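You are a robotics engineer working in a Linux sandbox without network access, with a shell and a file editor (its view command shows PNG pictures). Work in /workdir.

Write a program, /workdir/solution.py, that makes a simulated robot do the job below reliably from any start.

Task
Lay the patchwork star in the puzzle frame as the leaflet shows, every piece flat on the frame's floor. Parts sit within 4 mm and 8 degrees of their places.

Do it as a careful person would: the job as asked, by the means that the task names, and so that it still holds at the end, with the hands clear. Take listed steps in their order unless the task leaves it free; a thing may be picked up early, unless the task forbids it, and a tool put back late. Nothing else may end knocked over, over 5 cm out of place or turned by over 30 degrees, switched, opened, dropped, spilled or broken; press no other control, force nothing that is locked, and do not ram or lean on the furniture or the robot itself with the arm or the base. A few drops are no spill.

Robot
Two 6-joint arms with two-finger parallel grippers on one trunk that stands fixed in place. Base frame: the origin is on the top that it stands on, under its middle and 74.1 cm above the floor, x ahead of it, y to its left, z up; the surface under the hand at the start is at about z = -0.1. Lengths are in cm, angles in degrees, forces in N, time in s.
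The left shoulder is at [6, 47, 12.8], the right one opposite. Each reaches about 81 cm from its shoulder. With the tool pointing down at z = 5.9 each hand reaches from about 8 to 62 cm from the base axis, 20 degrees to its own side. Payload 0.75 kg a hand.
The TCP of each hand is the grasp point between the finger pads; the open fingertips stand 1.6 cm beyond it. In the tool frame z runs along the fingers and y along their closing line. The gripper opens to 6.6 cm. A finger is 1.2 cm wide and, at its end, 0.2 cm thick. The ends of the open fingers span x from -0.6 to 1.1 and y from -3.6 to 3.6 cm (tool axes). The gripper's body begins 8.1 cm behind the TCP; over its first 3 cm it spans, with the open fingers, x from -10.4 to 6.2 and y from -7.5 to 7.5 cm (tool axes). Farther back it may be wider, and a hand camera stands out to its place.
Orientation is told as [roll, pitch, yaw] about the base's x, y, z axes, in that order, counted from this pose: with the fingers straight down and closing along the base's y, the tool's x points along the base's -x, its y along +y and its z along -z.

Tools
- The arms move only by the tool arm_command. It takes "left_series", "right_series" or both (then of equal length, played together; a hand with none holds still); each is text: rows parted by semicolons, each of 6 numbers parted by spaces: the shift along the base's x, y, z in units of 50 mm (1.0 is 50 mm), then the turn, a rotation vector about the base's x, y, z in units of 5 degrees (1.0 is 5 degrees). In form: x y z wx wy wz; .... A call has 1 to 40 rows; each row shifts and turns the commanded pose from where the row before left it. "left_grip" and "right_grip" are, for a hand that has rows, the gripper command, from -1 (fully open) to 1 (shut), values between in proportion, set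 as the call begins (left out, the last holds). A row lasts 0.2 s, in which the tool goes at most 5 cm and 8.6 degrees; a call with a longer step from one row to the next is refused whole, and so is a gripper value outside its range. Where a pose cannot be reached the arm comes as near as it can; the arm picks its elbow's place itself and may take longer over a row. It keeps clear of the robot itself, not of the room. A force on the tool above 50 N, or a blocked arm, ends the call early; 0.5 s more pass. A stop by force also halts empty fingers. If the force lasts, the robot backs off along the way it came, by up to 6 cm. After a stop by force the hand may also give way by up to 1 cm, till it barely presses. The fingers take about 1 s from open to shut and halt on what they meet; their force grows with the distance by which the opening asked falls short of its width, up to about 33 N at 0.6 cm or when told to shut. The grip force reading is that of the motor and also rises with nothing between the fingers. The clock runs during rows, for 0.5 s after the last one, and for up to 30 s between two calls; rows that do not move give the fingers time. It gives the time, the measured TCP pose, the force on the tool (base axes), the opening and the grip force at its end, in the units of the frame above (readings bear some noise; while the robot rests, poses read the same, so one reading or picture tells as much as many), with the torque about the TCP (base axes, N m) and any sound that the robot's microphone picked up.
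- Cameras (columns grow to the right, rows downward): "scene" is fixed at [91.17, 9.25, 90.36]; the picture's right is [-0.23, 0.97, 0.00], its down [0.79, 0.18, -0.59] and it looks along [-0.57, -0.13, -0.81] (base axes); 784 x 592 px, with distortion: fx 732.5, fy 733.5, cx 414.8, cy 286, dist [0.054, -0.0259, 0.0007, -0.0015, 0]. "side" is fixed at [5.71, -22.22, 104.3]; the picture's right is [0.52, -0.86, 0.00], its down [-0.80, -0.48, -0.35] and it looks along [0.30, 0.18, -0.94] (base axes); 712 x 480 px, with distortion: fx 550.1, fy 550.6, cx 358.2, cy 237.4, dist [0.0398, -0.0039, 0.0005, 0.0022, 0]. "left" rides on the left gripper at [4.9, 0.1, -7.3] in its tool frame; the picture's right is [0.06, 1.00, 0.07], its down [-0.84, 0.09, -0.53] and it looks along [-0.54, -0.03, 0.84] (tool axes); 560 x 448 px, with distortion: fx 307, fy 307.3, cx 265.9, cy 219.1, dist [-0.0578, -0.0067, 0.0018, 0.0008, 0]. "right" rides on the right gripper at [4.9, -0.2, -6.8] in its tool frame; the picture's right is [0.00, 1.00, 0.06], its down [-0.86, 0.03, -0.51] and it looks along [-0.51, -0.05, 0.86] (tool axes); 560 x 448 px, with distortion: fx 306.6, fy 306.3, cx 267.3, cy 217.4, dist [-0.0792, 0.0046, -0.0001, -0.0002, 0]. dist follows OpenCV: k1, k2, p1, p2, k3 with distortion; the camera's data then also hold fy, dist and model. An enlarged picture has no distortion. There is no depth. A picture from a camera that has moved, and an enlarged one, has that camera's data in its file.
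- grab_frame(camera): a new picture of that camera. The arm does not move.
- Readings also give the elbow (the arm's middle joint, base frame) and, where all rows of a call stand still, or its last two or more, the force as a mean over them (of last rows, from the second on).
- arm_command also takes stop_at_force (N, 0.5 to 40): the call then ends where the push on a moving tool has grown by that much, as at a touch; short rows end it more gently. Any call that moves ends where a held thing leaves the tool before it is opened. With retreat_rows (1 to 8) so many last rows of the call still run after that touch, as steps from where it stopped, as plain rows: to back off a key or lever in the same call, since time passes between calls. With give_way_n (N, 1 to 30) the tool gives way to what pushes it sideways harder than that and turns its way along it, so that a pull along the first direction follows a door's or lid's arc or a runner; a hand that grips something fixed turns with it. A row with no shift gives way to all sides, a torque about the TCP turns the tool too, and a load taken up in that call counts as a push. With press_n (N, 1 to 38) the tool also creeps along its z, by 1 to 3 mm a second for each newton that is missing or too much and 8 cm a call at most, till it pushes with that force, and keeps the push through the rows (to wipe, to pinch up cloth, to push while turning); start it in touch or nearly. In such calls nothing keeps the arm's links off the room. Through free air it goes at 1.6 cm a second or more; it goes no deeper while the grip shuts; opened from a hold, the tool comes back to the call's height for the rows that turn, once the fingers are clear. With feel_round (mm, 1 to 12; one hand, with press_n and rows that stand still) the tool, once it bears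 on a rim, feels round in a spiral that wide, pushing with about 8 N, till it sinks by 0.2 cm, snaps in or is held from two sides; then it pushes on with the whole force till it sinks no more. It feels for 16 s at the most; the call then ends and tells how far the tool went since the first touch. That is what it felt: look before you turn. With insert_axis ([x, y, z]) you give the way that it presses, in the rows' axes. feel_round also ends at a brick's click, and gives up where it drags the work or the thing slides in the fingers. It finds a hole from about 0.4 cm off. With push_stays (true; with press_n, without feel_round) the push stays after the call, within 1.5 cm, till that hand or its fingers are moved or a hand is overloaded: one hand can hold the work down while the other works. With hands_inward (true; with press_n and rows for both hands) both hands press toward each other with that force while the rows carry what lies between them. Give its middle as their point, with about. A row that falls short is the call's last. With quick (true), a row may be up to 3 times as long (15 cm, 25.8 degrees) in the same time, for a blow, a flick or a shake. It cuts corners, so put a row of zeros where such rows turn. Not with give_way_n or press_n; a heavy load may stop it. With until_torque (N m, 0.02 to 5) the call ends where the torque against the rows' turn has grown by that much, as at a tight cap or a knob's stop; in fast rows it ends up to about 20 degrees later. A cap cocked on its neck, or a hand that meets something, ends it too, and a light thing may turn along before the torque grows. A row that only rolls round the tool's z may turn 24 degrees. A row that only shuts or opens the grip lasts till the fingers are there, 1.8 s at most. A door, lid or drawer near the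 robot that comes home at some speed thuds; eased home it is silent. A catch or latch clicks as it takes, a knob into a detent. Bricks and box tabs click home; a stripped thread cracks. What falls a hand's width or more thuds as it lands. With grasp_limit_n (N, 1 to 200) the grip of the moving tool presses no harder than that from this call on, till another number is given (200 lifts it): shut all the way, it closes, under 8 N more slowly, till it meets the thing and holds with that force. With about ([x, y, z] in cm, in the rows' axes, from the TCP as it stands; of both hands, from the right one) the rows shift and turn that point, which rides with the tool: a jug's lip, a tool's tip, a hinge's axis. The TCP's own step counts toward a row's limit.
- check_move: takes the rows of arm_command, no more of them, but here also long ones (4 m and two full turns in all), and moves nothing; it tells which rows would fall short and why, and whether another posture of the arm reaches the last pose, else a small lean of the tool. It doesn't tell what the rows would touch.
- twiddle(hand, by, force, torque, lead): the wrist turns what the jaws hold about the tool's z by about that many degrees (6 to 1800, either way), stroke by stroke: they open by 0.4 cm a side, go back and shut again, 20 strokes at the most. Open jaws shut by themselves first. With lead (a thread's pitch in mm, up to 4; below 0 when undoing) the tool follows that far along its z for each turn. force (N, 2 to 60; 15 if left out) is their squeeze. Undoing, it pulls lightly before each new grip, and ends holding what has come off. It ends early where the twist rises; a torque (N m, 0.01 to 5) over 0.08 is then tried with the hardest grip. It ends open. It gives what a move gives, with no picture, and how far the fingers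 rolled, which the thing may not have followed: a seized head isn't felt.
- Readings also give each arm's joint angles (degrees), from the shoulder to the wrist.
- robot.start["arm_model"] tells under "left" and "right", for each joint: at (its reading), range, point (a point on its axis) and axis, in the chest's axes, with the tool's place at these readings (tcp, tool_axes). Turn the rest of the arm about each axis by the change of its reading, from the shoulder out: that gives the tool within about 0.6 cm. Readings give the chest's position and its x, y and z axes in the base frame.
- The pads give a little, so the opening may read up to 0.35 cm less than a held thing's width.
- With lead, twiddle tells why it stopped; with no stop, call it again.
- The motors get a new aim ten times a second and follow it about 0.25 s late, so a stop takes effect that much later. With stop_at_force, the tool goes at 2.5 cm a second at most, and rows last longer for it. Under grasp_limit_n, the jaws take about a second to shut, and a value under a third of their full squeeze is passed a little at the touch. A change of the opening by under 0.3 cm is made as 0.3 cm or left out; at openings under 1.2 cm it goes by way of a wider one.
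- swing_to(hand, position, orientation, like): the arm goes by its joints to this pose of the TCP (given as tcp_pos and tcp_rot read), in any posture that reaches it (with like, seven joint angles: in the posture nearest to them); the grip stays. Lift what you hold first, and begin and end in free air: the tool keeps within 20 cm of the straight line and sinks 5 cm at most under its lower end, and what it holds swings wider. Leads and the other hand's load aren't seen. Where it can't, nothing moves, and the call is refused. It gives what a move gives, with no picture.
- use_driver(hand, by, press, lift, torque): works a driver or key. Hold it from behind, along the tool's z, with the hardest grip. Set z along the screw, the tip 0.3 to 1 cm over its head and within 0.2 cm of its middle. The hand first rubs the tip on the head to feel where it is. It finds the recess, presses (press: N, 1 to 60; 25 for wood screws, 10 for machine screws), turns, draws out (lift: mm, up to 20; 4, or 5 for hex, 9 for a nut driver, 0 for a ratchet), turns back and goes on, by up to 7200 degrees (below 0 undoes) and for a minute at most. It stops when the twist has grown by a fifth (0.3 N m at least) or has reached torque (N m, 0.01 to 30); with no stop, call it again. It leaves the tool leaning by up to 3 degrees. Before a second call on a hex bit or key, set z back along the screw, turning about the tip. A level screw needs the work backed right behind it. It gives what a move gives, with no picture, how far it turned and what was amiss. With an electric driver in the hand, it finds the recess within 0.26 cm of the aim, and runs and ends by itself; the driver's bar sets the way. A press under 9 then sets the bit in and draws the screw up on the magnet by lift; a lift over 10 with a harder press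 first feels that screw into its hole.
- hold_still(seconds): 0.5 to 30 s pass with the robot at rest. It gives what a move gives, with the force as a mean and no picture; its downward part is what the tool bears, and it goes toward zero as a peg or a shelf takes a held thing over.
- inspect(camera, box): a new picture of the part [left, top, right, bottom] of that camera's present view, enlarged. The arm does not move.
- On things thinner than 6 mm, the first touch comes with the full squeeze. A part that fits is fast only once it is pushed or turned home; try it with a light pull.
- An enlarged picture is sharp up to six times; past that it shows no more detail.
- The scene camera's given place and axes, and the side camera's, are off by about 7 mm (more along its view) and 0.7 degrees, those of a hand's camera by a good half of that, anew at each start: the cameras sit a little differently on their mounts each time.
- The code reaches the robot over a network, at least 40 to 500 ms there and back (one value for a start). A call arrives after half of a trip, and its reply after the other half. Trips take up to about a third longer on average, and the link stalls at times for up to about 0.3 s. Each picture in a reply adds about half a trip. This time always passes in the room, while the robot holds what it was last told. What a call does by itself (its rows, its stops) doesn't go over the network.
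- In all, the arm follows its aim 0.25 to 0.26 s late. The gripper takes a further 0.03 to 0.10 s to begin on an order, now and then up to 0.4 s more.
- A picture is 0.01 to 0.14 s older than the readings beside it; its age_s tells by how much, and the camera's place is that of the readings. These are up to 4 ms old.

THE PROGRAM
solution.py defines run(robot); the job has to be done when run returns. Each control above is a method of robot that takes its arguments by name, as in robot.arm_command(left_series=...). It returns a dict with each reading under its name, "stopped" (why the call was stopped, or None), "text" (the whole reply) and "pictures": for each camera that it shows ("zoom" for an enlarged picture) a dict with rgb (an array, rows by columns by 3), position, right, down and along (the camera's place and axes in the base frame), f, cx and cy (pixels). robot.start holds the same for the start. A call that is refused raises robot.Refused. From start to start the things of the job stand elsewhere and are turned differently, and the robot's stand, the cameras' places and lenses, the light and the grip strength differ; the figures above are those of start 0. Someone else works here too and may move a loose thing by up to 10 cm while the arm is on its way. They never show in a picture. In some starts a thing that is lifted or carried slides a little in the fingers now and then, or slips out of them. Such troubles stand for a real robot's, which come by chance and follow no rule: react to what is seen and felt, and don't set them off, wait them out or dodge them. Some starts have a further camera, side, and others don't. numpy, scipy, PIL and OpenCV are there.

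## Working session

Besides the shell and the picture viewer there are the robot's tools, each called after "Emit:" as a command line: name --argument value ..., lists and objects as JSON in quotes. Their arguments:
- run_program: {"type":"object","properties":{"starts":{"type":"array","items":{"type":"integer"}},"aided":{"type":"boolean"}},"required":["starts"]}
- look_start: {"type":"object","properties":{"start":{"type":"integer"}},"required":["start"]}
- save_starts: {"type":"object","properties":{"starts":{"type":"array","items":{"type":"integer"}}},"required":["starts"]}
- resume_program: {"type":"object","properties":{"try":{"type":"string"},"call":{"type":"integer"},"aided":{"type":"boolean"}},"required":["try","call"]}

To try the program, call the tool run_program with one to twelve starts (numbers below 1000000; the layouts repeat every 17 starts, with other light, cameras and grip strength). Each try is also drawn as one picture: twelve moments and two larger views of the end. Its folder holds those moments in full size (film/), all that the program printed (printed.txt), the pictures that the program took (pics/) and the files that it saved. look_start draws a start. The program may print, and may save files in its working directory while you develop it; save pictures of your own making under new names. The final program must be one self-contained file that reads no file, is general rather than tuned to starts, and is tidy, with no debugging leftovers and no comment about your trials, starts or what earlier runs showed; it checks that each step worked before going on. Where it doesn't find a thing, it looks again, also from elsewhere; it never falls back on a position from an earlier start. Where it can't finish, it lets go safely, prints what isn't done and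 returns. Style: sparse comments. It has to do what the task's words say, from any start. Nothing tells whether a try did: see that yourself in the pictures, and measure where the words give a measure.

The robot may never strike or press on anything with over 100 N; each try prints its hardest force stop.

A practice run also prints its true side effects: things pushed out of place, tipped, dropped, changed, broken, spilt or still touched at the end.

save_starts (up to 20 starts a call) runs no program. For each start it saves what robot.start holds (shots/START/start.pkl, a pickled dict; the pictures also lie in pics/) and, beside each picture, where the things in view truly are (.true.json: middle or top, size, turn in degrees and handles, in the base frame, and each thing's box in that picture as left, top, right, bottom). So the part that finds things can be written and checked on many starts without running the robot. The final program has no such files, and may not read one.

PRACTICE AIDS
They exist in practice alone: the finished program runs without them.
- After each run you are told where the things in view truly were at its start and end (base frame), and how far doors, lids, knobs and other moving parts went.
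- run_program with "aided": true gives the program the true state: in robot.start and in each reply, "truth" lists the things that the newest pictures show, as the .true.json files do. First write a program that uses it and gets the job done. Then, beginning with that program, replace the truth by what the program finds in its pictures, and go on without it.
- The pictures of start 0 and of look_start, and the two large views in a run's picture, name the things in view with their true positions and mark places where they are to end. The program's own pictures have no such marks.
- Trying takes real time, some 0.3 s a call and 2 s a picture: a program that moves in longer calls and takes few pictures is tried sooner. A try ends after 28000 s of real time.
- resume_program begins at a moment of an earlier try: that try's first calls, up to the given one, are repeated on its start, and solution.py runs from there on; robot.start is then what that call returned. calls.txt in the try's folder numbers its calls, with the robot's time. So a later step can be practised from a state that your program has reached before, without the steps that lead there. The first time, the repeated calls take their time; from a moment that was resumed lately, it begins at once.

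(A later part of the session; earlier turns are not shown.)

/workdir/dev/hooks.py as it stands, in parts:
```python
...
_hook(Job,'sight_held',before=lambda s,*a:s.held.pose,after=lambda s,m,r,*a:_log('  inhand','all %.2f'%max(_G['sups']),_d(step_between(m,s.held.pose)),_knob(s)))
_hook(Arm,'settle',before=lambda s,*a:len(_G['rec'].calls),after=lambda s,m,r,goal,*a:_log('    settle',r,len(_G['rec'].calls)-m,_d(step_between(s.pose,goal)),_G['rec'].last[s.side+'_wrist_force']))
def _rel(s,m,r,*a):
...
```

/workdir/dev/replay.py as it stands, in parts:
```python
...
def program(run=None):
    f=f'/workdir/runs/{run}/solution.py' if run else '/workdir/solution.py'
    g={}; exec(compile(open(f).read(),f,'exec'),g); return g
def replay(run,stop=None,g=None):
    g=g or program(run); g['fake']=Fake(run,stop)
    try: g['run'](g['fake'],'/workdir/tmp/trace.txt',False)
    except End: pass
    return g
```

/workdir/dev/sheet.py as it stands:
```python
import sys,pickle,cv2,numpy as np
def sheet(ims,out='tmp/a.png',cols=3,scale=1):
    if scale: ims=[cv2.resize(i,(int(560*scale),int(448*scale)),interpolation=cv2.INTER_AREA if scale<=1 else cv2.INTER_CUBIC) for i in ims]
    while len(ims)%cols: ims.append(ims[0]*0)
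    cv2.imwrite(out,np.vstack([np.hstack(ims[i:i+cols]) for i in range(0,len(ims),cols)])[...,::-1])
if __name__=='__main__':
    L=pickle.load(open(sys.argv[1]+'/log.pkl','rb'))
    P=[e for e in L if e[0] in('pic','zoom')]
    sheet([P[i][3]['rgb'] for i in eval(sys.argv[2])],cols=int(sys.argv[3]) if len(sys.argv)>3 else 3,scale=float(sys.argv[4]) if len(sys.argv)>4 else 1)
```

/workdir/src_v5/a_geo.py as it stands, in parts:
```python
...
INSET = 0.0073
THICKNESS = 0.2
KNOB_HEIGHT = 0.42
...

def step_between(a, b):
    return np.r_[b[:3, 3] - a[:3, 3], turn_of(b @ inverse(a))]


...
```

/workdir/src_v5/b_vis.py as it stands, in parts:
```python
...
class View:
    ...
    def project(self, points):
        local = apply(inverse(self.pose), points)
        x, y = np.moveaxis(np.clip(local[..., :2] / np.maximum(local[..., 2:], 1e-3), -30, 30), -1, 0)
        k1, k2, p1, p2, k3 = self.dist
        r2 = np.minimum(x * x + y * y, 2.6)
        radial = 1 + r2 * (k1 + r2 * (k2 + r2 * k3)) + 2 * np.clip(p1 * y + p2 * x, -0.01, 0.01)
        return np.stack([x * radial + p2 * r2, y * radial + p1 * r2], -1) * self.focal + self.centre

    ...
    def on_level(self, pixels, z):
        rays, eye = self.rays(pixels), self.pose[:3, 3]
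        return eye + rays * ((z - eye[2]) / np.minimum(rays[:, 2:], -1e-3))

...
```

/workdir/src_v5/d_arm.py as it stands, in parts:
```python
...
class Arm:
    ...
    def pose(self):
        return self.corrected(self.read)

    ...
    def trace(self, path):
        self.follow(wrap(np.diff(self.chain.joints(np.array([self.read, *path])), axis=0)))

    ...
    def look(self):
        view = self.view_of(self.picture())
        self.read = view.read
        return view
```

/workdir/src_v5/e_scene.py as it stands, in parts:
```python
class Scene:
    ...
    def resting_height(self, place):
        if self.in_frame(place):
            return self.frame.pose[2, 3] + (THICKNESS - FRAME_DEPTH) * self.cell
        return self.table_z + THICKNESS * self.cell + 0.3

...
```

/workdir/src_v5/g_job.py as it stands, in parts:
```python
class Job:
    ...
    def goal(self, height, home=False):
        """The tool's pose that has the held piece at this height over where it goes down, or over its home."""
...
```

```bash
cd /workdir; sed -n '147,187p;390,430p' runs/025_start41/trace.txt | cut -c1-170; grep -n -E "LAID|INSPECT|TAKE" runs/025_start41/trace.txt | tail -14 | cut -c1-200
```

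```text
[264 646s] TAKE white right (33.85 -20.50 0.46 y114 t0.1) -> (33.41 7.90 1.47 y-36 t0.0) slot 7 cost 1.61 yaw -110 lean -20 
[268 654s]   piece sup 1.00 n66 sides 3 all 1.00 n66 [-0.4  0.3  0.5 -0.   0.  -0.1]
[269 657s]     settle True 1 [-0.5  0.9 -1.7  0.5 -1.  -0.2] [-0.8, -2.0, 0.0]
[272 662s]     settle True 3 [ 0.   0.3  1.2  0.5 -0.3 -0.2] [0.5, 0.0, -1.4]
[274 665s]   piece sup 1.00 n70 sides 3 all 1.00 n70 [ 1.   0.4  0.3 -0.3 -0.1  0.3]
[274 665s]   held 1.12 knob [ 0.8 -0.1 -1.4] axis [19.6  0.2]
[279 683s]   inhand all 0.93 [ 0.1 -0.1 -0.1  0.   0.   0.1] knob [ 0.9 -0.1 -1.4] axis [19.6  0.2]
[279 683s]   frame r  True sup 0.99 n135 sides 4 all 1.00 n203 [-0.8  0.3  0.2  0.3 -0.2  0.1] cell 4.338 (26.22 6.80 1.32 y9 t0.0)
[281 687s]     settle True 2 [-0.9 -0.3 -0.7 -0.3  0.3 -0.1] [0.6, 1.3, 0.5]
[283 689s]   inhand all 0.93 [ 0.  -0.  -0.  -0.  -0.   0.1] knob [ 0.9 -0.2 -1.5] axis [19.6  0.2]
[283 689s]   frame r  True sup 1.00 n90 sides 2 all 1.00 n156 [ 0.3 -0.2  0.2  0.  -0.1 -0. ] cell 4.339 (26.21 6.81 1.32 y9 t0.0)
[283 689s]   HOLE 1.4
[287 696s]     settle True 4 [ 0.   0.3 -0.  -0.  -0.7 -0.2] [-0.2, 1.0, 0.1]
[289 699s]     settle True 1 [-0.6 -1.3 -5.7 -0.2 -0.4 -0.1] [-2.9, -5.3, 5.6]
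[290 699s]   inhand all 0.93 [ 0.2 -0.2 -0.1  0.2  0.1 -0.2] knob [ 1.  -0.3 -1.6] axis [19.5  0.3]
[290 699s]   frame r  True sup 1.00 n85 sides 2 all 1.00 n146 [-0.1  0.   0.1 -0.1 -0.1  0. ] cell 4.339 (26.23 6.81 1.32 y9 t0.0)
[290 699s] BLOCKED
[293 704s]     settle True 3 [ 0.3 -1.6  1.1 -0.5 -0.5 -0. ] [2.4, 4.4, 0.2]
[294 704s]   inhand all 0.94 [ 0.1 -0.  -0.   0.   0.1  0.1] knob [ 1.1 -0.3 -1.6] axis [19.4  0.4]
[294 704s]   frame r  True sup 1.00 n90 sides 3 all 1.00 n154 [-0.3 -0.2  0.  -0.  -0.   0. ] cell 4.340 (26.24 6.82 1.32 y9 t0.0)
[306 723s]     settle True 12 [-0.2  0.4 -0.8 -0.1 -0.2 -0.3] [0.2, -0.2, -0.4]
[309 727s]     settle True 2 [-0.6 -0.4 -0.3  0.  -0.2 -0. ] [-1.5, -2.1, 5.7]
[310 727s]   inhand all 0.82 [ 0.4  0.   0.1  0.2  0.2 -0.7] knob [ 1.4 -0.3 -1.5] axis [19.2  0.3]
[310 727s]   frame r  True sup 1.00 n81 sides 2 all 1.00 n132 [ 0.6  0.2 -0.5  0.1  0.1 -0.1] cell 4.339 (26.21 6.80 1.34 y9 t0.0)
[318 740s]     settle False 8 [ 1.4 -0.7 -0.9 -0.1  1.2 -0.1] [-1.7, -0.4, 2.2]
[319 742s]     settle True 1 [ 0.9 -0.4 -1.1 -0.6  0.3  0.5] [-2.8, -1.8, 6.4]
[322 750s]     settle True 1 [-2.   0.7  0.4  0.2  0.3  0.2] [2.3, 4.0, -0.5]
[325 755s]   frame r  True sup 0.97 n180 sides 6 all 0.95 n475 [-0.8  0.8 -0.4 -0.2  0.2  0.4] cell 4.339 (26.26 6.76 1.34 y8 t0.0)
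[325 755s] LAID white moved [ 1.7 -6.1 -2.2 -0.6  0.3  0.3] off [4.84 0.03 0.   0.21] from aim 4.7 clear 2.0 open 11 known 17  frame 
[329 777s]   frame l  True sup 0.98 n132 sides 4 all 0.99 n362 [-0.2  0.6  0.4  0.1  0.   0.1] cell 4.340 (26.30 6.75 1.32 y8 t0.0)
[329 777s] TAKE white left (33.63 7.33 1.52 y-37 t0.0) -> (33.46 7.79 1.51 y-37 t0.0) slot 7 cost 0.01 yaw 0 lean 0 
[332 783s]   piece sup 1.00 n73 sides 3 all 1.00 n73 [-0.4  0.1  0.7  0.  -0.  -0. ]
[333 786s]     settle True 1 [-0.2  1.4 -2.6 -0.8 -0.3  0.1] [-0.1, 0.3, 0.9]
[339 798s]     settle True 6 [-0.4  0.4 -0.8  0.6  0.9  0. ] [-1.5, 1.7, -0.2]
[341 800s]   piece sup 1.00 n65 sides 3 all 1.00 n65 [-0.1 -0.3  0.   0.1  0.  -0.1]
[341 800s]   held 1.12 knob [ 0.1 -0.1  1.3] axis [-1.2 -0. ]
[349 813s]     settle False 8 [-0.2 -1.4 -0.7 -1.  -1.1 -0. ] [-1.4, 0.2, 0.3]
[349 813s]     settle True 0 [-0.2 -1.4 -1.4 -1.  -1.1 -0. ] [-1.4, 0.2, 0.3]
[351 819s]     settle True 0 [ 0.4 -1.9  1.3 -0.7 -0.2  0. ] [0.9, -0.5, -2.4]
[354 823s]   frame l  True sup 1.00 n128 sides 4 all 1.00 n351 [-1.   0.4  0.1  0.1 -0.   0.2] cell 4.340 (26.39 6.75 1.32 y8 t0.0)
[354 823s] LAID white moved [ 0.2 -0.2 -2.4 -1.1 -1.1 -0.4] off [2.21 0.07 0.04 0.12] from aim 2.2 clear 1.6 open 10 known 17  frame 
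[729 1665s] TAKE yellow right (44.25 -24.33 0.48 y66 t0.1) -> (26.35 6.72 1.53 y98 t0.0) slot 16 cost 0.64 yaw -50 lean 10 
[733 1672s]   piece sup 1.00 n102 sides 4 all 1.00 n102 [-0.2 -0.2  0.2  0.1  0.   0.1]
[734 1675s]     settle True 1 [-0.6 -0.5 -2.2  0.3  0.  -0.1] [-0.3, 0.2, 1.4]
[738 1682s]     settle True 4 [-0.5 -0.4  0.2 -0.1 -0.2  0.1] [-1.1, 0.4, 0.5]
[740 1684s]   piece sup 1.00 n104 sides 4 all 1.00 n104 [ 0.1  0.4  0.1 -0.   0.   0.3]
[740 1684s]   held 1.12 knob [ 1.  -0.2 -0.4] axis [-10.    0.4]
[744 1696s]   inhand all 0.99 [ 0.6  0.4 -0.2 -0.1 -0.6  0.1] knob [ 1.8  0.2 -0.6] axis [-9.5  0.2]
[744 1696s]   frame r  True sup 1.00 n50 sides 3 all 0.98 n233 [ 0.3 -0.6  0.3  0.1  0.1 -0.1] cell 4.337 (26.34 6.73 1.34 y9 t0.0)
[745 1698s]     settle True 1 [-0.3  0.9 -1.5 -0.5  0.5 -0.1] [1.2, 1.9, 0.9]
[747 1701s]   inhand all 0.97 [ 0.   0.1 -0.1  0.1 -0.  -0. ] knob [ 1.8  0.3 -0.8] axis [-9.4  0.3]
[747 1701s]   frame r  True sup 1.00 n25 sides 2 all 1.00 n237 [-0.1 -0.  -0.1  0.   0.  -0. ] cell 4.337 (26.34 6.73 1.34 y9 t0.0)
[747 1701s]   HOLE 1.4
[760 1721s]     settle True 13 [ 0.4 -0.1 -0.6  0.2 -0.1 -0.1] [-1.7, -4.3, -1.5]
[764 1727s]     settle True 3 [-0.2  0.3 -7.3  0.4 -0.1 -0. ] [0.0, 0.8, -0.2]
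[765 1727s]   inhand all 0.99 [-0.6 -0.1 -0.   0.3 -1.   0.8] knob [ 1.4  0.2 -0.8] axis [-8.4  0.4]
[765 1727s]   frame r  True sup 1.00 n18 sides 2 all 0.99 n277 [ 0.2  0.1 -0.   0.   0.1  0. ] cell 4.337 (26.34 6.73 1.34 y9 t0.0)
[765 1727s] BLOCKED
[769 1734s]     settle True 4 [-0.9 -1.4  0.4 -0.5  0.5 -0.1] [-0.4, 3.6, -1.8]
[770 1734s]   inhand all 0.97 [ 0.  -0.   0.   0.  -0.2  0.1] knob [ 1.5  0.2 -0.8] axis [-8.3  0.4]
[770 1734s]   frame r  True sup 1.00 n22 sides 2 all 0.99 n297 [-0.  -0.   0.1  0.   0.   0. ] cell 4.337 (26.34 6.73 1.34 y9 t0.0)
[772 1738s]     settle True 2 [ 0.2  0.2 -0.8 -0.3  0.4 -0. ] [-0.6, -1.5, -0.4]
[774 1741s]     settle True 1 [-0.1 -1.5 -6.4 -0.5  0.4 -0.1] [-0.9, -2.1, 7.0]
[775 1741s]   inhand all 1.00 [-0.2  0.1 -0.1 -0.3 -0.5  0.2] knob [ 1.3  0.2 -0.9] axis [-7.8  0.1]
[775 1741s]   frame r  True sup 1.00 n17 sides 2 all 0.97 n298 [ 0.  -0.  -0.1  0.   0.   0. ] cell 4.337 (26.34 6.73 1.34 y8 t0.0)
[775 1741s] BLOCKED
[778 1747s]     settle True 3 [ 0.9 -1.3 -1.1 -0.3 -0.  -0.2] [-1.8, -4.0, -0.7]
[779 1747s]   inhand all 0.98 [-0.1  0.  -0.  -0.2 -0.7 -0.1] knob [ 1.4  0.2 -1. ] axis [-7.1 -0. ]
[779 1747s]   frame r  True sup 1.00 n24 sides 2 all 0.98 n273 [ 0.1 -0.1 -0.2  0.  -0.   0. ] cell 4.337 (26.34 6.74 1.34 y8 t0.0)
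[781 1751s]     settle True 2 [ 0.1  0.3  0.7 -0.5  0.2  0. ] [-0.7, -0.5, 0.7]
[783 1754s]     settle True 1 [-0.5 -0.9 -6.5 -0.8  0.3  0.1] [-1.0, -1.4, 8.6]
[784 1754s]   inhand all 1.00 [-0.1  0.  -0.  -0.2 -0.2  0.2] knob [ 1.3  0.2 -1. ] axis [-7.  -0.3]
[784 1754s]   frame r  True sup 1.00 n17 sides 2 all 0.98 n295 [ 0.1  0.1  0.1  0.  -0.  -0. ] cell 4.337 (26.33 6.73 1.34 y8 t0.0)
[784 1754s] BLOCKED
[787 1760s]     settle True 3 [-0.8  1.   1.6  0.4 -0.2 -0.2] [-0.3, 0.5, -0.8]
[788 1760s]   inhand all 1.00 [-0.1 -0.   0.  -0.1 -0.6  0. ] knob [ 1.3  0.2 -1. ] axis [-6.4 -0.4]
[788 1760s]   frame r  True sup 0.95 n20 sides 2 all 0.99 n257 [-0.  -0.2  0.3  0.   0.  -0. ] cell 4.337 (26.34 6.73 1.34 y9 t0.0)
[804 1784s]     settle True 16 [-0.4 -0.   0.7 -0.5  0.4  0.1] [-1.4, -3.9, -0.9]
[807 1788s]     settle True 2 [ 0.1 -1.5 -6.3 -0.7  0.3  0.2] [-0.4, -1.7, 6.3]
[808 1788s]   inhand all 1.00 [-0.2  0.1 -0.2 -0.3 -0.2  0.8] knob [ 1.2  0.2 -1.2] axis [-6.2 -0.8]
[808 1788s]   frame r  True sup 1.00 n16 sides 2 all 0.99 n295 [-0.  -0.1 -0.   0.   0.  -0. ] cell 4.337 (26.34 6.74 1.34 y9 t0.0)
[808 1788s] BLOCKED
1548:[3150 5496s] TAKE yellow right (44.25 -24.53 0.52 y68 t0.1) -> (26.28 6.63 1.60 y98 t0.0) slot 16 cost 0.64 yaw -170 lean -10 
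1568:[3189 5595s] TAKE yellow right (43.74 -24.60 0.53 y-116 t0.1) -> (26.30 6.64 1.59 y-82 t0.0) slot 16 cost 0.64 yaw 10 lean -10 
1625:[3328 5835s] LAID yellow moved [ 1.  -0.1  0.6  6.7  1.  -0.5] off [1.78 5.07 7.15 0.01] from aim 1.8 clear -84.6 open 1 known 17  frame 
1627:[3333 5859s] TAKE yellow left (26.33 6.74 2.14 y98 t7.7) -> (26.21 6.64 1.57 y98 t0.0) slot 16 cost 0.01 yaw 60 lean 0 
1810:[3636 6359s] LAID yellow moved [ 0.6  0.4  0.1 -0.5 -1.   0.2] off [1.11 6.06 7.32 0.11] from aim 1.1 clear -84.8 open 1 known 17  frame 
1812:[3638 6363s] TAKE yellow left (26.31 6.76 2.16 y98 t7.7) -> (26.23 6.67 1.56 y98 t0.0) slot 16 cost 0.01 yaw 60 lean 0 
1913:[3809 6639s] LAID yellow moved [ 1.9 -0.3 -1.2 -1.2 -0.7  0.3] off [1.12 0.25 0.09 0.11] from aim 1.1 clear -85.2 open 0 known 17  frame 
1916:[3813 6651s] INSPECT False [1.2, 0.8, 0.9, 2.1, 1.1, 0.9, 1.7, 2.3, 1.6, 1.1, 2.4, 1.0, 1.3, 1.3, 2.4, None, 1.0]
1920:[3819 6667s] INSPECT False [1.2, 0.8, 0.9, 1.8, 1.2, 0.9, 1.8, 2.2, 1.7, 1.2, 2.4, 1.0, 1.5, 1.3, 2.3, None, 0.9]
1924:[3825 6683s] INSPECT False [1.2, 0.9, 0.9, 2.2, 1.2, 0.9, 1.8, 2.3, 1.7, 1.3, 2.4, 1.1, 1.5, 1.3, 2.3, None, 0.8]
1928:[3831 6698s] INSPECT False [1.2, 0.9, 0.9, 2.2, 1.2, 0.9, 1.8, 2.3, 1.8, 1.3, 2.4, 1.0, 1.5, 1.3, 2.3, None, 0.8]
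1932:[3837 6714s] INSPECT False [1.2, 0.9, 0.9, 2.2, 1.3, 0.9, 1.8, 2.3, 1.8, 1.3, 2.4, 1.0, 1.6, 1.3, 2.3, None, 0.8]
1936:[3843 6730s] INSPECT False [1.2, 0.9, 0.9, 2.2, 1.3, 0.9, 1.9, 2.3, 1.8, 1.3, 2.5, 1.1, 1.6, 1.3, 2.3, None, 0.8]
1941:[3852 6761s] INSPECT True [1.2, 1.3, 1.1, 2.2, 1.2, 1.0, 1.8, 2.3, 1.7, 1.5, 2.5, 1.1, 1.6, 1.4, 2.2, 3.4, 0.9]
```

```bash
cd /workdir/dev; cat show.py; rm -f ../tmp/a.png; python show.py 025_start41 694 727 747 757 763 790
```

```text
"""show.py RUN call [call ...] : draws the fits made on the pictures of those calls"""
import sys
from replay import *
from sheet import sheet
def collect(run,calls,g=None):
    g=g or program(run); old=g['fit']; got={}
    def fit(view,spreads,others,cell,*a,**k):
        r=old(view,spreads,others,cell,*a,**k); i=g['fake'].i
        if i in calls:
            if i not in got: got[i]=np.clip(view.rgb,0,255).astype(np.uint8).copy()
            im=got[i]; m=(view.clear>0.5).astype(np.uint8); im[(m-cv2.erode(m,np.ones((3,3))))>0]=(255,0,255)
            for b,e in r[0].items():
                if e.count:
                    for p,ok in zip(view.project(g['apply'](b.pose,e.local*cell)),e.good):
                        cv2.circle(im,tuple(int(v) for v in np.round(p*16)),12,(0,255,255) if ok else (255,0,0),-1,cv2.LINE_AA,4)
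        return r
    g['fit']=fit; replay(run,max(calls),g); ims=[]
    for c in calls:
        im=got[c] if c in got else next(iter(g['fake'].reply(c-1)['pictures'].values()))['rgb']
        cv2.putText(im,str(c),(5,440),0,.6,(255,255,0),1,cv2.LINE_AA); ims.append(im)
    return g,ims
def room_image(job):
    r=job.planner.room; im=np.zeros(r.table.shape+(3,),np.uint8); im[r.depth<-1]=(70,70,70); im[r.low]=(140,140,140); im[r.table]=(0,170,0); im[r.depth>0]//=2; im[r.depth>0,0]+=90
    for b in [job.scene.frame]+job.scene.pieces:
        cv2.polylines(im,[((b.footprint(job.scene.cell)-r.grid.low)/r.grid.step)[:,::-1].astype(np.int32)],True,(255,255,255))
    out=np.zeros((448,560,3),np.uint8); out[:im.shape[0],:im.shape[1]]=im[::-1,::-1]; return out
if __name__=='__main__':
    calls=[int(c) for c in sys.argv[2:] if c.isdigit()]; g,ims=collect(sys.argv[1],calls,program() if 'new' in sys.argv else None)
    if 'room' in sys.argv: ims.append(room_image(g['_G']['job']))
    sheet(ims,'../tmp/a.png',cols=min(3,len(ims)) if len(ims)!=4 else 2,scale=1 if len(ims)>2 else 1.4)Traceback (most recent call last):
  File "/workdir/dev/show.py", line 28, in <module>
    calls=[int(c) for c in sys.argv[2:] if c.isdigit()]; g,ims=collect(sys.argv[1],calls,program() if 'new' in sys.argv else None)
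                                                               ~~~~~~~^^^^^^^^^^^^^^^^^^^^^^^^^^^^^^^^^^^^^^^^^^^^^^^^^^^^^^^^^^^^
  File "/workdir/dev/show.py", line 19, in collect
    im=got[c] if c in got else next(iter(g['fake'].reply(c-1)['pictures'].values()))['rgb']
                               ~~~~^^^^^^^^^^^^^^^^^^^^^^^^^^^^^^^^^^^^^^^^^^^^^^^^^
StopIteration
```

View /workdir/tmp/a.png

```text
The path /workdir/tmp/a.png does not exist. Please provide a valid path.
```

```bash
cd /workdir/dev; cat > belief.py <<'E'
"""belief.py RUN x y half call...: rectified crops with the believed outlines"""
import sys
from replay import *
from sheet import sheet
run=sys.argv[1]; x,y,h=map(float,sys.argv[2:5]); calls=[int(c) for c in sys.argv[5:]]
g=program(run); look=g['Arm'].look; cmd=g['Arm']._command; V=[]; ims=[]
def lk(s):
    v=look(s)
    if g['fake'].i in calls: V.append((g['fake'].i,v,s))
    return v
def cm(s,*a,**k):
    while V:
        i,v,arm=V.pop(); job=g['_G']['job']; sc=job.scene; z=sc.resting_height(sc.frame.pose); N=260
        G=g['Grid']((x-h,y-h),(x+h-1e-6,y+h-1e-6),h/N).points[::-1,::-1]; P=np.dstack([G,np.full(G.shape[:2],z)])
        im=cv2.remap(v.rgb,v.project(P).astype(np.float32),None,cv2.INTER_CUBIC).clip(0,255).astype(np.uint8); cv2.putText(im,'%d eye %s'%(i,v.pose[:3,3].round(0)),(3,15),0,.5,(255,0,255),1)
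        for p in sc.pieces+([g['Body'](job.held.kind,arm.pose@job.held.pose)] if job.held else []):
            q=v.on_level(v.project(g['apply'](p.pose,g['raised'](p.outline)*sc.cell)),z)[:,:2]
            q=(G[0,0]-q)[:,::-1]*N/h
            cv2.polylines(im,[np.round(q*16).astype(np.int32)],True,(0,255,255) if p in sc.pieces else (255,0,255),1,cv2.LINE_AA,4)
        ims.append(im)
    return cmd(s,*a,**k)
g['Arm'].look=lk; g['Arm']._command=cm; replay(run,max(calls)+1,g)
sheet(ims,'../tmp/a.png',cols=min(3,len(ims)),scale=0)
E
rm -f ../tmp/a.png; python belief.py 025_start41 28 6.7 9 694 727 744 747 765 808
```

```text
(no output)
```

View /workdir/tmp/a.png

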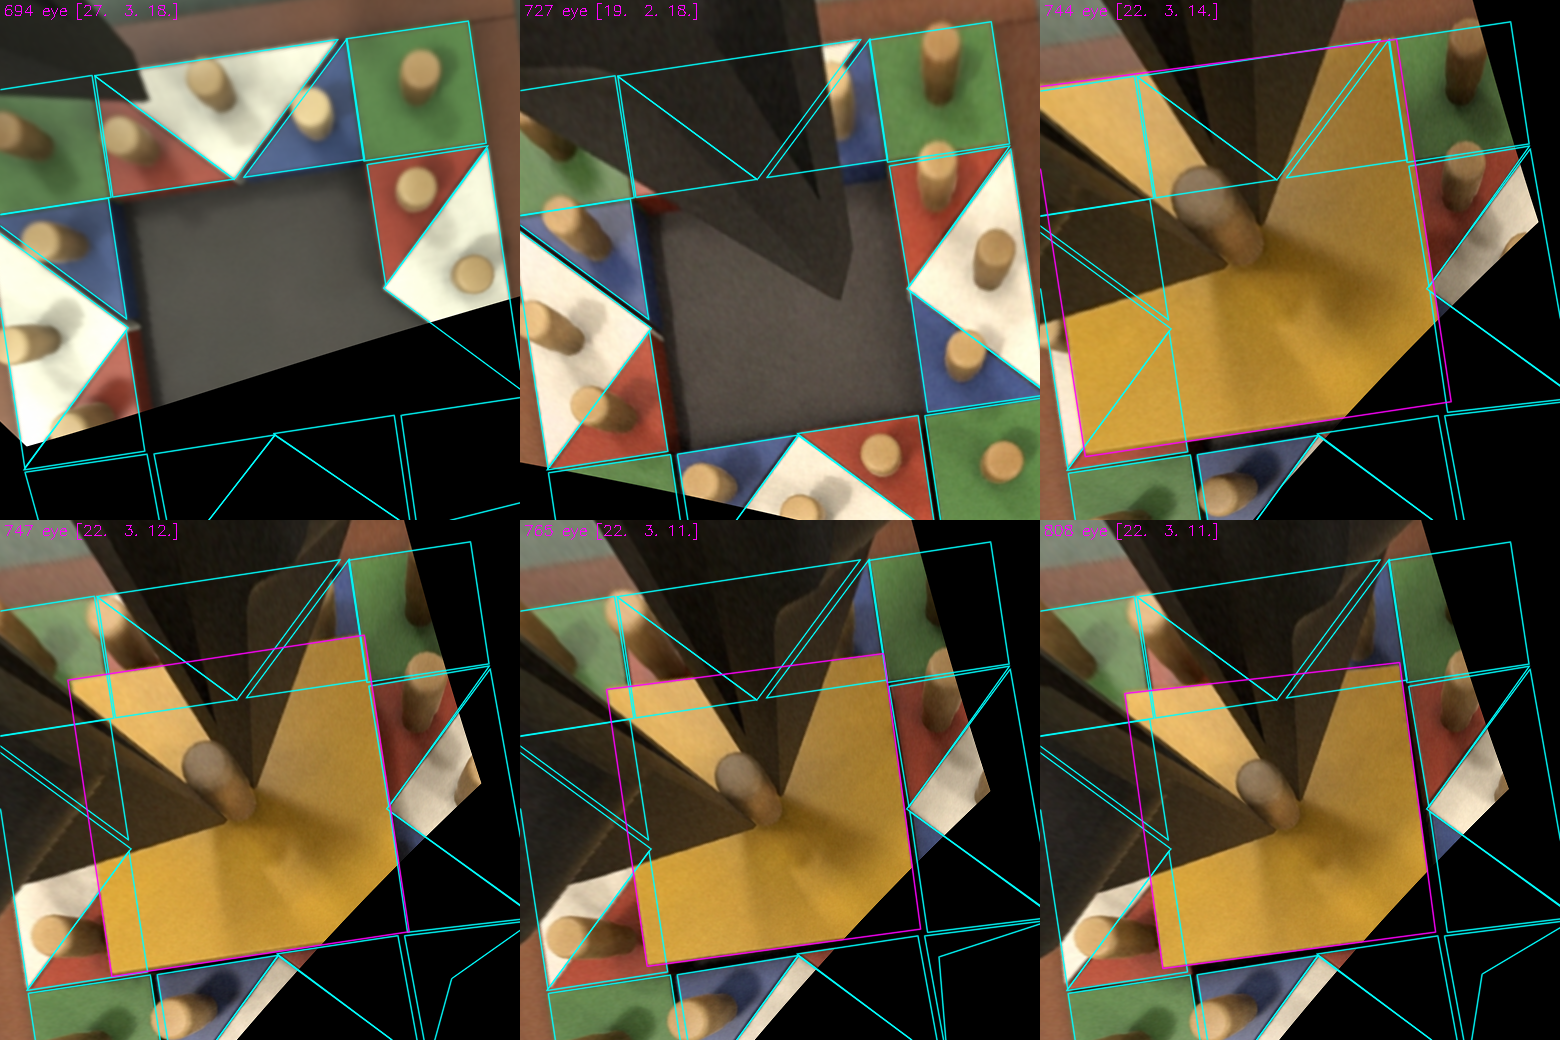

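```bash
cd /workdir/dev; cat > traj.py <<'E'
"""traj.py RUN from to: the held piece relative to its entry after each move"""
import sys
from replay import *
run=sys.argv[1]; a,b=map(int,sys.argv[2:4]); g=program(run); cmd=g['Arm']._command
def cm(s,*x,**k):
    r=cmd(s,*x,**k); job=g['_G']['job']; sc=job.scene; i=g['fake'].i
    if i>=a and job.held and job.plan.slot:
        P=s.pose@job.held.pose; G=job.goal(0)@job.held.pose; c=g['apply'](P,g['raised'](job.held.outline)*sc.cell)
        print(i,g['_d'](g['step_between'](G,P)),'over rim',((c[:,2]-sc.resting_height(P)-g['THICKNESS']*sc.cell)*10).round(1),g['_G']['rec'].last[s.side+'_wrist_force'])
    return r
g['Arm']._command=cm; replay(run,b,g)
E
python traj.py 025_start41 746 776; grep -n -E "THICKNESS =|FRAME_INNER =|def star" -A0 ../src/*.py; sed -n '/^class Slot/,/^class Body/p;/^def star/,/^$/p' ../src/a_geo.py | head -50
```

```text
746 [-1.4 -0.6 17.9 -0.2  0.3 -0. ] over rim [9.1 8.9 9.3 9.5] [-0.9, -1.2, 1.2]
748 [-1.6  0.1 12.1 -0.2  0.3  0. ] over rim [3.4 3.1 3.5 3.8] [0.0, -1.7, 0.1]
749 [-1.9 -0.4 11.3 -0.4  0.3  0. ] over rim [2.6 2.  2.6 3.2] [-0.8, -0.8, 0.2]
750 [-1.   0.1 11.4 -0.2  0.3 -0.1] over rim [2.7 2.4 2.8 3.1] [-2.1, -4.3, -1.5]
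751 [ 0.6 -0.1 11.7 -0.3 -0.1 -0. ] over rim [3.3 2.8 2.7 3.2] [-0.1, 0.2, 0.8]
752 [ 0.8 -0.3 11.7 -0.4 -0.2  0.1] over rim [3.4 2.8 2.6 3.2] [0.2, -0.2, -0.2]
753 [-1.   0.3 11.5 -0.2  0.3 -0.1] over rim [2.6 2.5 3.  3.2] [-1.5, -3.3, -0.8]
754 [ 0.8  1.1 11.8 -0.  -0.2  0. ] over rim [3.3 3.2 2.9 3. ] [0.4, -0.2, -0.2]
755 [-0.7 -1.6 10.7 -0.7  0.2 -0. ] over rim [2.3 1.3 1.8 2.8] [-0.7, -2.9, -1.3]
756 [ 0.2  0.6 11.  -0.1 -0.   0. ] over rim [2.4 2.3 2.3 2.4] [-0.8, -0.5, -0.4]
757 [ 0.1  0.9 11.  -0.   0.1  0. ] over rim [2.3 2.3 2.4 2.4] [-0.4, 1.7, -0.2]
758 [-0.5 -0.2  9.6 -0.2  0.1  0.1] over rim [1.  0.7 0.9 1.2] [0.6, 2.7, -0.6]
759 [-0.9 -2.1 10.9 -0.7  0.3  0.1] over rim [2.4 1.4 2.  3.1] [-1.3, -2.2, -1.6]
760 [-0.4  0.  11.3 -0.2  0.1  0.1] over rim [2.7 2.4 2.6 2.9] [-1.7, -4.3, -1.5]
761 [ 1.8  2.7 10.2  0.4 -0.5  0.2] over rim [1.7 2.2 1.4 0.9] [0.4, -0.4, 2.0]
762 [ 1.3  1.8  9.9  0.1 -0.2  0.1] over rim [1.3 1.4 1.1 0.9] [-0.4, -1.7, 6.6]
763 [-0.7 -2.5  9.3 -1.   0.3  0. ] over rim [ 1.  -0.4  0.2  1.7] [-2.0, -2.8, 1.9]
764 [ 0.2 -0.4  9.8 -0.4  0.1  0. ] over rim [1.3 0.8 1.  1.5] [0.0, 0.8, -0.2]
766 [-1.7 -2.   9.3 -0.3 -0.  -0.4] over rim [0.8 0.4 0.4 0.8] [-1.9, -4.4, -1.4]
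767 [ 0.  -0.6 10.8 -0.  -0.3 -0.3] over rim [2.4 2.3 1.8 1.9] [-1.3, -1.1, -1.3]
768 [-0.  -1.2 10.9 -0.2 -0.3  0.1] over rim [2.6 2.3 1.8 2.2] [-0.8, -1.2, -1.0]
769 [ 1.1  1.5 13.3  0.5 -0.5  0.1] over rim [4.7 5.3 4.5 3.9] [-0.4, 3.6, -1.8]
771 [ 1.   0.4 12.3  0.3 -0.6  0. ] over rim [3.9 4.3 3.3 2.9] [-0.9, -1.3, -0.4]
772 [-0.1 -0.1 11.4  0.3 -0.4  0. ] over rim [2.9 3.2 2.6 2.3] [-0.6, -1.5, -0.4]
773 [ 0.4  1.7  9.8  0.6 -0.5  0.1] over rim [1.2 2.  1.1 0.4] [-1.3, -1.3, 2.3]
774 [ 0.3  1.6  8.8  0.5 -0.4  0.1] over rim [ 0.2  0.8  0.1 -0.5] [-0.9, -2.1, 7.0]
776 [-0.6 -2.3  8.2 -0.2 -0.1 -0.2] over rim [-0.2 -0.6 -0.7 -0.3] [-0.7, -4.2, 0.3]
../src/a_geo.py:20:THICKNESS = 0.2
--
../src/a_geo.py:24:FRAME_INNER = 2.02
--
../src/a_geo.py:189:def star(left, right):
class Slot:
    """A piece's place in the frame, in cells. Pieces are laid a little outward to leave room for the last one."""

    # Role: place, yaw, outward shift, and the offset at which the piece is lowered before it slides home.
    ROLES = {"corner": ((1.5, 1.5), 0, (0.033, 0.033), (-0.12, -0.12)),
             "side": ((0, 5 / 3), 45, (0, 0.035), (0, -0.12)),
             "left": ((-2 / 3, 4 / 3), 0, (-0.018, 0.043), (0.06, -0.15)),
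             "right": ((2 / 3, 4 / 3), 90, (0.018, 0.043), (-0.06, -0.15)),
             "middle": ((0, 0), 0, (0, 0), (0, 0))}

    def __init__(self, kind, role, quarter):
        place, yaw, outward, offset = self.ROLES[role]
        turned = flat(0, 0, 0, quarter * np.pi / 2)
        self.kind = kind
        self.place = turned @ flat(*place, THICKNESS - FRAME_DEPTH, yaw * DEG)
        self.outward, self.offset = apply(turned, raised([outward, offset]))


def star(left, right):
def star(left, right):
    """The slots in the leaflet's order, given the colours left and right of the topmost large triangle."""
    """The slots in the leaflet's order, given the colours left and right of the topmost large triangle."""
    steps = zip(("green", "white", left, right, "yellow"), Slot.ROLES)
    steps = zip(("green", "white", left, right, "yellow"), Slot.ROLES)
    return [Slot(kind, role, quarter) for kind, role in steps for quarter in range(COUNTS[kind])]
    return [Slot(kind, role, quarter) for kind, role in steps for quarter in range(COUNTS[kind])]
```

```bash
cd /workdir; for d in runs/01[5-9]* runs/025*; do [ -f $d/trace.txt ] && echo -n "$(basename $d | sed 's/_start/:/') $(awk '/TAKE/{y=($4=="yellow"); if(y){a=$5}} /BLOCKED/{if(y)n++; else m++} END{printf "%s y%d o%d", substr(a,1,1), n, m}' $d/trace.txt); "; done; echo; cat src/d_arm.py | sed -n '1,92p'
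```

```text
015:4  y0 o0; 016:0 r y0 o0; 016:12 r y0 o0; 016:13 r y0 o0; 016:14 r y0 o0; 016:15 r y0 o0; 016:4 r y0 o0; 017:1 r y0 o0; 017:10 r y0 o0; 017:11 r y0 o0; 017:16 r y1 o0; 017:17 r y0 o1; 017:2 r y0 o0; 017:3 r y0 o0; 017:5 r y0 o4; 017:6 r y0 o0; 017:7 r y0 o0; 017:8 r y0 o1; 017:9 r y0 o0; 018:18  y0 o0; 018:19  y0 o0; 018:20  y0 o0; 018:21  y0 o0; 018:22  y0 o0; 018:23  y0 o1; 018:24  y0 o0; 018:25  y0 o0; 019:26 r y0 o0; 019:27 r y0 o0; 019:28 r y0 o0; 019:29 r y0 o0; 019:30 r y0 o0; 019:31 r y0 o0; 019:32 r y0 o0; 019:33 r y0 o1; 019:34 r y0 o0; 019:35 r y0 o0; 019:36 r y1 o8; 019:37 r y0 o0; 025:38 r y0 o0; 025:39  y0 o0; 025:40 r y0 o0; 025:41 l y139 o1; 025:42 r y0 o0; 025:43 r y0 o0; 025:44 r y0 o0; 025:45 r y0 o0; 025:46 r y0 o0; 025:47 r y0 o1; 025:48 r y0 o0; 025:49 r y0 o0; 
def tool_axes(yaw, lean=0.0):
    """Fingers down, closing across the yaw direction and leaning along it."""
    return about("z", yaw) @ about("y", -lean) @ TOOL_DOWN


def eased(count):
    return (1 - np.cos(np.linspace(0, np.pi, count + 1)[1:])) / 2


class Chain:
    """Closed-form kinematics of waist, shoulder, elbow and a three-axis wrist."""

    JOINTS = [0, 1, 3, 4, 5, 6]
    COMFORT = np.radians([[-150, 150], [-90, 66], [32, 180], [-60, 60], [25, 120], [-165, 165]])

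    def __init__(self, model, chest):
        at = np.radians(model["at"])[self.JOINTS]
        points, axes = np.array(model["point"])[self.JOINTS], np.array(model["axis"])[self.JOINTS]
        tool = Rotation.from_matrix(np.array(model["tool_axes"]).T).as_matrix()
        upper, fore = points[2] - points[1], points[4] - points[2]
        heading = np.arctan2(-axes[1, 0], axes[1, 1])
        dips = [np.arctan2(-link[2], link @ about("z", heading)[:, 0]) for link in (upper, fore)]
        limits = np.radians(model["range"])[self.JOINTS]
        self.low = np.maximum(limits[:, 0] + 5 * DEG, self.COMFORT[:, 0])
        self.high = np.minimum(limits[:, 1] - 5 * DEG, self.COMFORT[:, 1])
        self.shoulder = points[1] + chest
        self.links = norm(upper), norm(fore)
        self.hand = tool.T @ (model["tcp"] - points[4])
        self.signs = np.sign([axes[0, 2], 1, 1, axes[3] @ fore, 1, axes[5] @ tool[:, 2]])
        self.zero = np.r_[[heading, dips[0], dips[1] - dips[0]] - (self.signs * at)[:3], 0, 0, 0]
        self.flange = np.eye(3)
        self.flange = self.forward(at)[:3, :3].T @ tool

    def hinges(self, joints):
        """The axis of each joint, a point on it, and the tool's pose."""
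        axes, points, point, turned = [], [], self.shoulder, np.eye(3)
        for axis, angle, length in zip("zyyxyx", self.signs * joints + self.zero, (0, *self.links, 0, 0, 0)):
            axes.append(turned[:, "xyz".index(axis)])
            points.append(point)
            turned = turned @ about(axis, angle)
            point = point + turned[:, 0] * length
        turned = turned @ self.flange
        return np.array(axes), np.array(points), pose(point + turned @ self.hand, turned)

    def forward(self, joints):
        return self.hinges(joints)[2]

    def wrist(self, tool):
        return tool[..., :3, 3] - tool[..., :3, :3] @ self.hand - self.shoulder

    def joints(self, tool):
        x, y, z = np.moveaxis(self.wrist(tool), -1, 0)
        a, b = self.links
        bend = np.arccos(np.clip((x * x + y * y + z * z - a * a - b * b) / (2 * a * b), -1, 1))
        heading = np.arctan2(y, x)
        dip = np.arctan2(-z, np.hypot(x, y)) - np.arctan2(b * np.sin(bend), a + b * np.cos(bend))
        r = about("y", -dip - bend) @ about("z", -heading) @ tool[..., :3, :3] @ self.flange.T
        angles = np.stack([heading, dip, bend, np.arctan2(r[..., 1, 0], -r[..., 2, 0]),
                           np.arccos(np.clip(r[..., 0, 0], -1, 1)), np.arctan2(r[..., 0, 1], r[..., 0, 2])], -1)
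        return wrap((angles - self.zero) * self.signs)

    def room(self, tool):
        joints = self.joints(tool)
        return np.minimum(joints - self.low, self.high - joints)

    def strain(self, tool):
        """Zero in easy postures, about one at a joint's limit and infinite beyond it."""
        room = self.room(tool)
        return np.where(room < 0, np.inf, ramp(room, 20 * DEG, 0) ** 2).sum(-1)

    def arc(self, start, end, pace=3.0):
        """Tool poses that swing the wrist round the shoulder, keeping a held piece level."""
        ends = []
        for tool in (start, end):
            wrist = self.wrist(tool)
            heading, yaw = np.arctan2(wrist[1], wrist[0]), yaw_of(tool[:3, :3] @ TOOL_DOWN)
            roll = -self.signs[5] * self.joints(tool)[5]
            tilt = turn_of(about("z", -yaw) @ tool[:3, :3] @ TOOL_DOWN)
            ends.append(np.r_[heading, norm(wrist[:2]), tool[2, 3], heading + roll + wrap(yaw - heading - roll), tilt])
        change = ends[1] - ends[0]
        length = norm(change[:3] * [max(ends[0][1], ends[1][1]), 1, 1]) + 20 * norm(change[4:]) + 8 * abs(change[3])
        count = int(np.pi / 2 * max(length / pace, norm(change[3:]) / (2.3 * DEG * pace))) + 3
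        path = []
        for heading, radius, height, yaw, *tilt in ends[0] + eased(count)[:, None] * change:
            axes = about("z", yaw) @ turn(tilt) @ TOOL_DOWN
            x, y, _ = self.shoulder + about("z", heading)[:, 0] * radius + axes @ self.hand
            path.append(pose((x, y, height), axes))


class HandCamera:
    """A hand camera's seat on the tool, its white balance and the part of its picture that the fingers hide."""
```

```bash
cd /workdir/dev; cat > desc.py <<'E'
import glob,re,pickle,numpy as np,sys
for d in sorted(sum([glob.glob(f'../runs/{r}*') for r in sys.argv[1:]],[])):
    L=open(d+'/trace.txt').read().split('\n'); i=[k for k,l in enumerate(L) if 'TAKE yellow' in l and 'slot 16' in l]
    if not i: continue
    side=L[i[0]].split()[4]; j=[k for k in range(i[0],len(L)) if 'HOLE' in L[k]][0]; n=lambda l:int(l[1:].split()[0])
    a,b=n(L[j+1]),n(L[j+2]); calls=pickle.load(open(d+'/rec.pkl','rb'))[1]; p0=np.array(calls[a-1][2][side+'_tcp_pos'])
    print(d[-2:],L[j].split()[-1],'hover',a-n(L[j]),' | '.join('%.1f %.1f %.1f F%.0f'%(*(np.array(c[2][side+'_tcp_pos'])-p0)*10,c[2][side+'_wrist_force'][2]) for c in calls[a:b]))
E
python desc.py 019 025
```

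```text
26 1.7 hover 9 1.1 2.2 0.9 F0 | -0.3 0.3 -7.3 F1
27 1.5 hover 2 -1.0 -0.9 -7.6 F-0 | -0.6 -0.4 -8.9 F-0
28 1.5 hover 2 -0.1 0.0 -7.7 F-1
29 1.4 hover 20 2.8 0.3 -2.8 F2 | 1.3 -0.8 -9.9 F-0
30 1.3 hover 1 0.8 1.2 -2.7 F0 | -0.1 -0.1 -6.0 F-1 | 0.1 0.3 -9.6 F2
31 1.6 hover 2 1.3 1.3 -2.7 F0 | 0.1 0.1 -7.2 F1
32 1.6 hover 2 0.6 0.8 -2.3 F1 | -0.6 -0.5 -6.6 F-1
33 1.0 hover 7 0.1 -0.2 -3.7 F0 | 0.4 0.3 -5.7 F0
34 0.9 hover 3 0.1 0.5 -3.9 F0 | -0.5 -1.1 -7.9 F0 | -0.1 -0.6 -8.1 F-1
35 1.4 hover 7 1.2 1.2 -1.2 F0 | 0.2 0.2 -4.1 F-1 | 0.6 0.7 -7.2 F0
36 1.3 hover 3 1.7 3.1 -0.6 F3 | 2.3 -1.8 -3.3 F7 | -0.1 -1.0 -11.0 F2 | -0.3 -1.0 -6.4 F-2 | 0.9 0.9 -1.5 F-0
37 1.4 hover 5 1.1 2.6 0.3 F0 | -0.6 -0.6 -2.8 F-1 | 0.1 1.4 -4.6 F-0 | -0.5 0.1 -8.3 F0
38 1.4 hover 4 0.1 0.0 0.1 F-0 | -0.4 -1.7 -6.9 F0
40 1.3 hover 7 0.4 -0.2 -0.7 F1 | -1.0 -0.5 -9.4 F-1
41 1.4 hover 13 2.1 2.4 -1.2 F2 | 1.7 1.6 -1.5 F7 | -0.3 -2.2 -2.0 F2 | 0.6 -0.4 -1.5 F-0
42 1.2 hover 17 0.8 0.8 -1.0 F0 | -1.7 -1.2 -8.7 F-1 | -0.1 0.6 -9.4 F-1
43 1.3 hover 6 0.5 0.2 0.6 F-0 | 0.6 1.0 -7.4 F2 | -0.9 -0.2 -11.6 F0
44 1.3 hover 7 0.6 0.2 0.0 F1 | 0.2 -0.2 -6.1 F2 | -0.9 -1.1 -8.8 F1
45 1.4 hover 1 -0.5 -0.6 -5.0 F1 | -0.6 -0.2 -7.6 F1
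46 1.3 hover 4 0.3 0.0 -1.9 F0 | 1.1 0.9 -10.0 F-0
47 1.4 hover 10 0.2 0.0 0.1 F0 | 0.1 0.1 -4.7 F0 | 0.3 -0.2 -7.6 F0
48 1.5 hover 17 -0.7 -0.9 -2.9 F-0 | 1.0 0.6 -9.8 F-0
49 1.5 hover 5 -0.5 -0.4 -3.1 F-1 | 0.3 1.0 -6.2 F0
```

```bash
cd /workdir; for s in 45 46; do echo == $s; awk '/TAKE yellow/{p=1} p' runs/025_start$s/trace.txt | grep -E "LAID|INSPECT|TAKE|GONE|NEW|SEARCH|TROUBLE" | cut -c1-170; done; grep -h INSPECT runs/019*/trace.txt runs/025*/trace.txt | grep True | python -c "
import sys,numpy as np
A=np.array([eval(l.split('True')[1]) for l in sys.stdin]); print(A.mean(0).round(1)); print(A.max(1))"; grep -h TRUTH runs/01[678]*/trace.txt | sed 's/.*max//' | tr -d '\n'
```

```text
== 45
[675 1246s] TAKE yellow right (45.63 -27.23 1.02 y55 t0.1) -> (35.71 1.87 1.95 y94 t0.0) slot 16 cost 0.59 yaw 110 lean -10 
[704 1290s] LAID yellow moved [ 0.1  0.9 -0.9  0.4 -0.1  0. ] off [0.89 0.15 0.04 0.  ] from aim 0.9 clear -85.9 open 0 known 17  frame 
[710 1317s] INSPECT False [1.1, 1.7, 1.3, 1.0, 2.0, 1.6, 2.2, 0.8, 2.5, 1.5, 1.9, 0.9, 1.1, None, 2.4, 1.1, 1.1]
[724 1374s] INSPECT True [1.1, 1.6, 1.4, 1.1, 2.3, 1.5, 2.4, 0.8, 2.3, 2.1, 1.9, 1.6, 1.0, 0.6, 2.4, 1.2, 1.0]
== 46
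[838 1566s] TAKE yellow right (47.11 -34.02 0.51 y26 t0.2) -> (40.84 -8.21 1.29 y-15 t0.0) slot 16 cost 0.30 yaw 0 lean 0 
[869 1611s] LAID yellow moved [-0.4  0.  -1.   0.4 -0.3  0.1] off [0.28 0.09 0.02 0.15] from aim 0.3 clear -83.4 open 0 known 17  frame 
[871 1613s] INSPECT False [1.0, 1.2, 1.7, 1.3, 0.5, 1.2, 0.9, 0.9, 1.6, 1.9, 0.4, 1.4, 1.4, 1.7, 0.8, None, 0.5]
[877 1631s] INSPECT True [1.2, 1.3, 1.4, 0.9, 0.6, 1.2, 0.9, 1.2, 1.6, 1.9, 1.6, 2.7, 1.6, 1.5, 1.8, 1.9, 0.4]
[1.4 1.4 1.4 1.4 1.7 1.3 1.4 1.5 1.9 1.9 1.9 1.9 2.  1.7 1.7 1.8 0.9]
[2.9 2.5 2.3 2.8 2.6 2.2 2.6 2.5 2.6 2.4 3.  2.2 2.6 2.3 3.4 2.7 2.9 2.7
 2.4 2.7 2.8 2.9 3.1]
 [2.01 1.44 0.   2.  ] [1.98 0.47 0.   1.  ] [2.34 0.91 0.   1.  ] [2.24 1.66 0.   2.  ] [2.65 0.71 0.   1.  ] [1.84 0.22 0.   1.  ] [2.   1.15 0.   1.  ] [2.53 0.71 0.   1.  ] [1.97 1.22 0.   2.  ] [2.31 0.47 0.   0.  ] [2.08 1.44 0.   1.  ] [2.33 1.14 0.   1.  ] [2.02 0.46 0.   1.  ] [2.16 0.92 0.   1.  ] [2.48 0.22 0.   3.  ] [2.29 0.87 0.   1.  ] [2.63 1.42 0.   1.  ] [2.13 0.74 0.   1.  ] [366.23   9.15  14.   163.  ] [393.95  11.46   0.   111.  ] [367.38  13.46   0.   177.  ] [332.92  13.81 114.   179.  ] [342.58  24.34  65.   168.  ] [368.76   9.22  90.   180.  ] [362.07  26.94 115.    95.  ] [404.27  17.16 135.   155.  ]
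```

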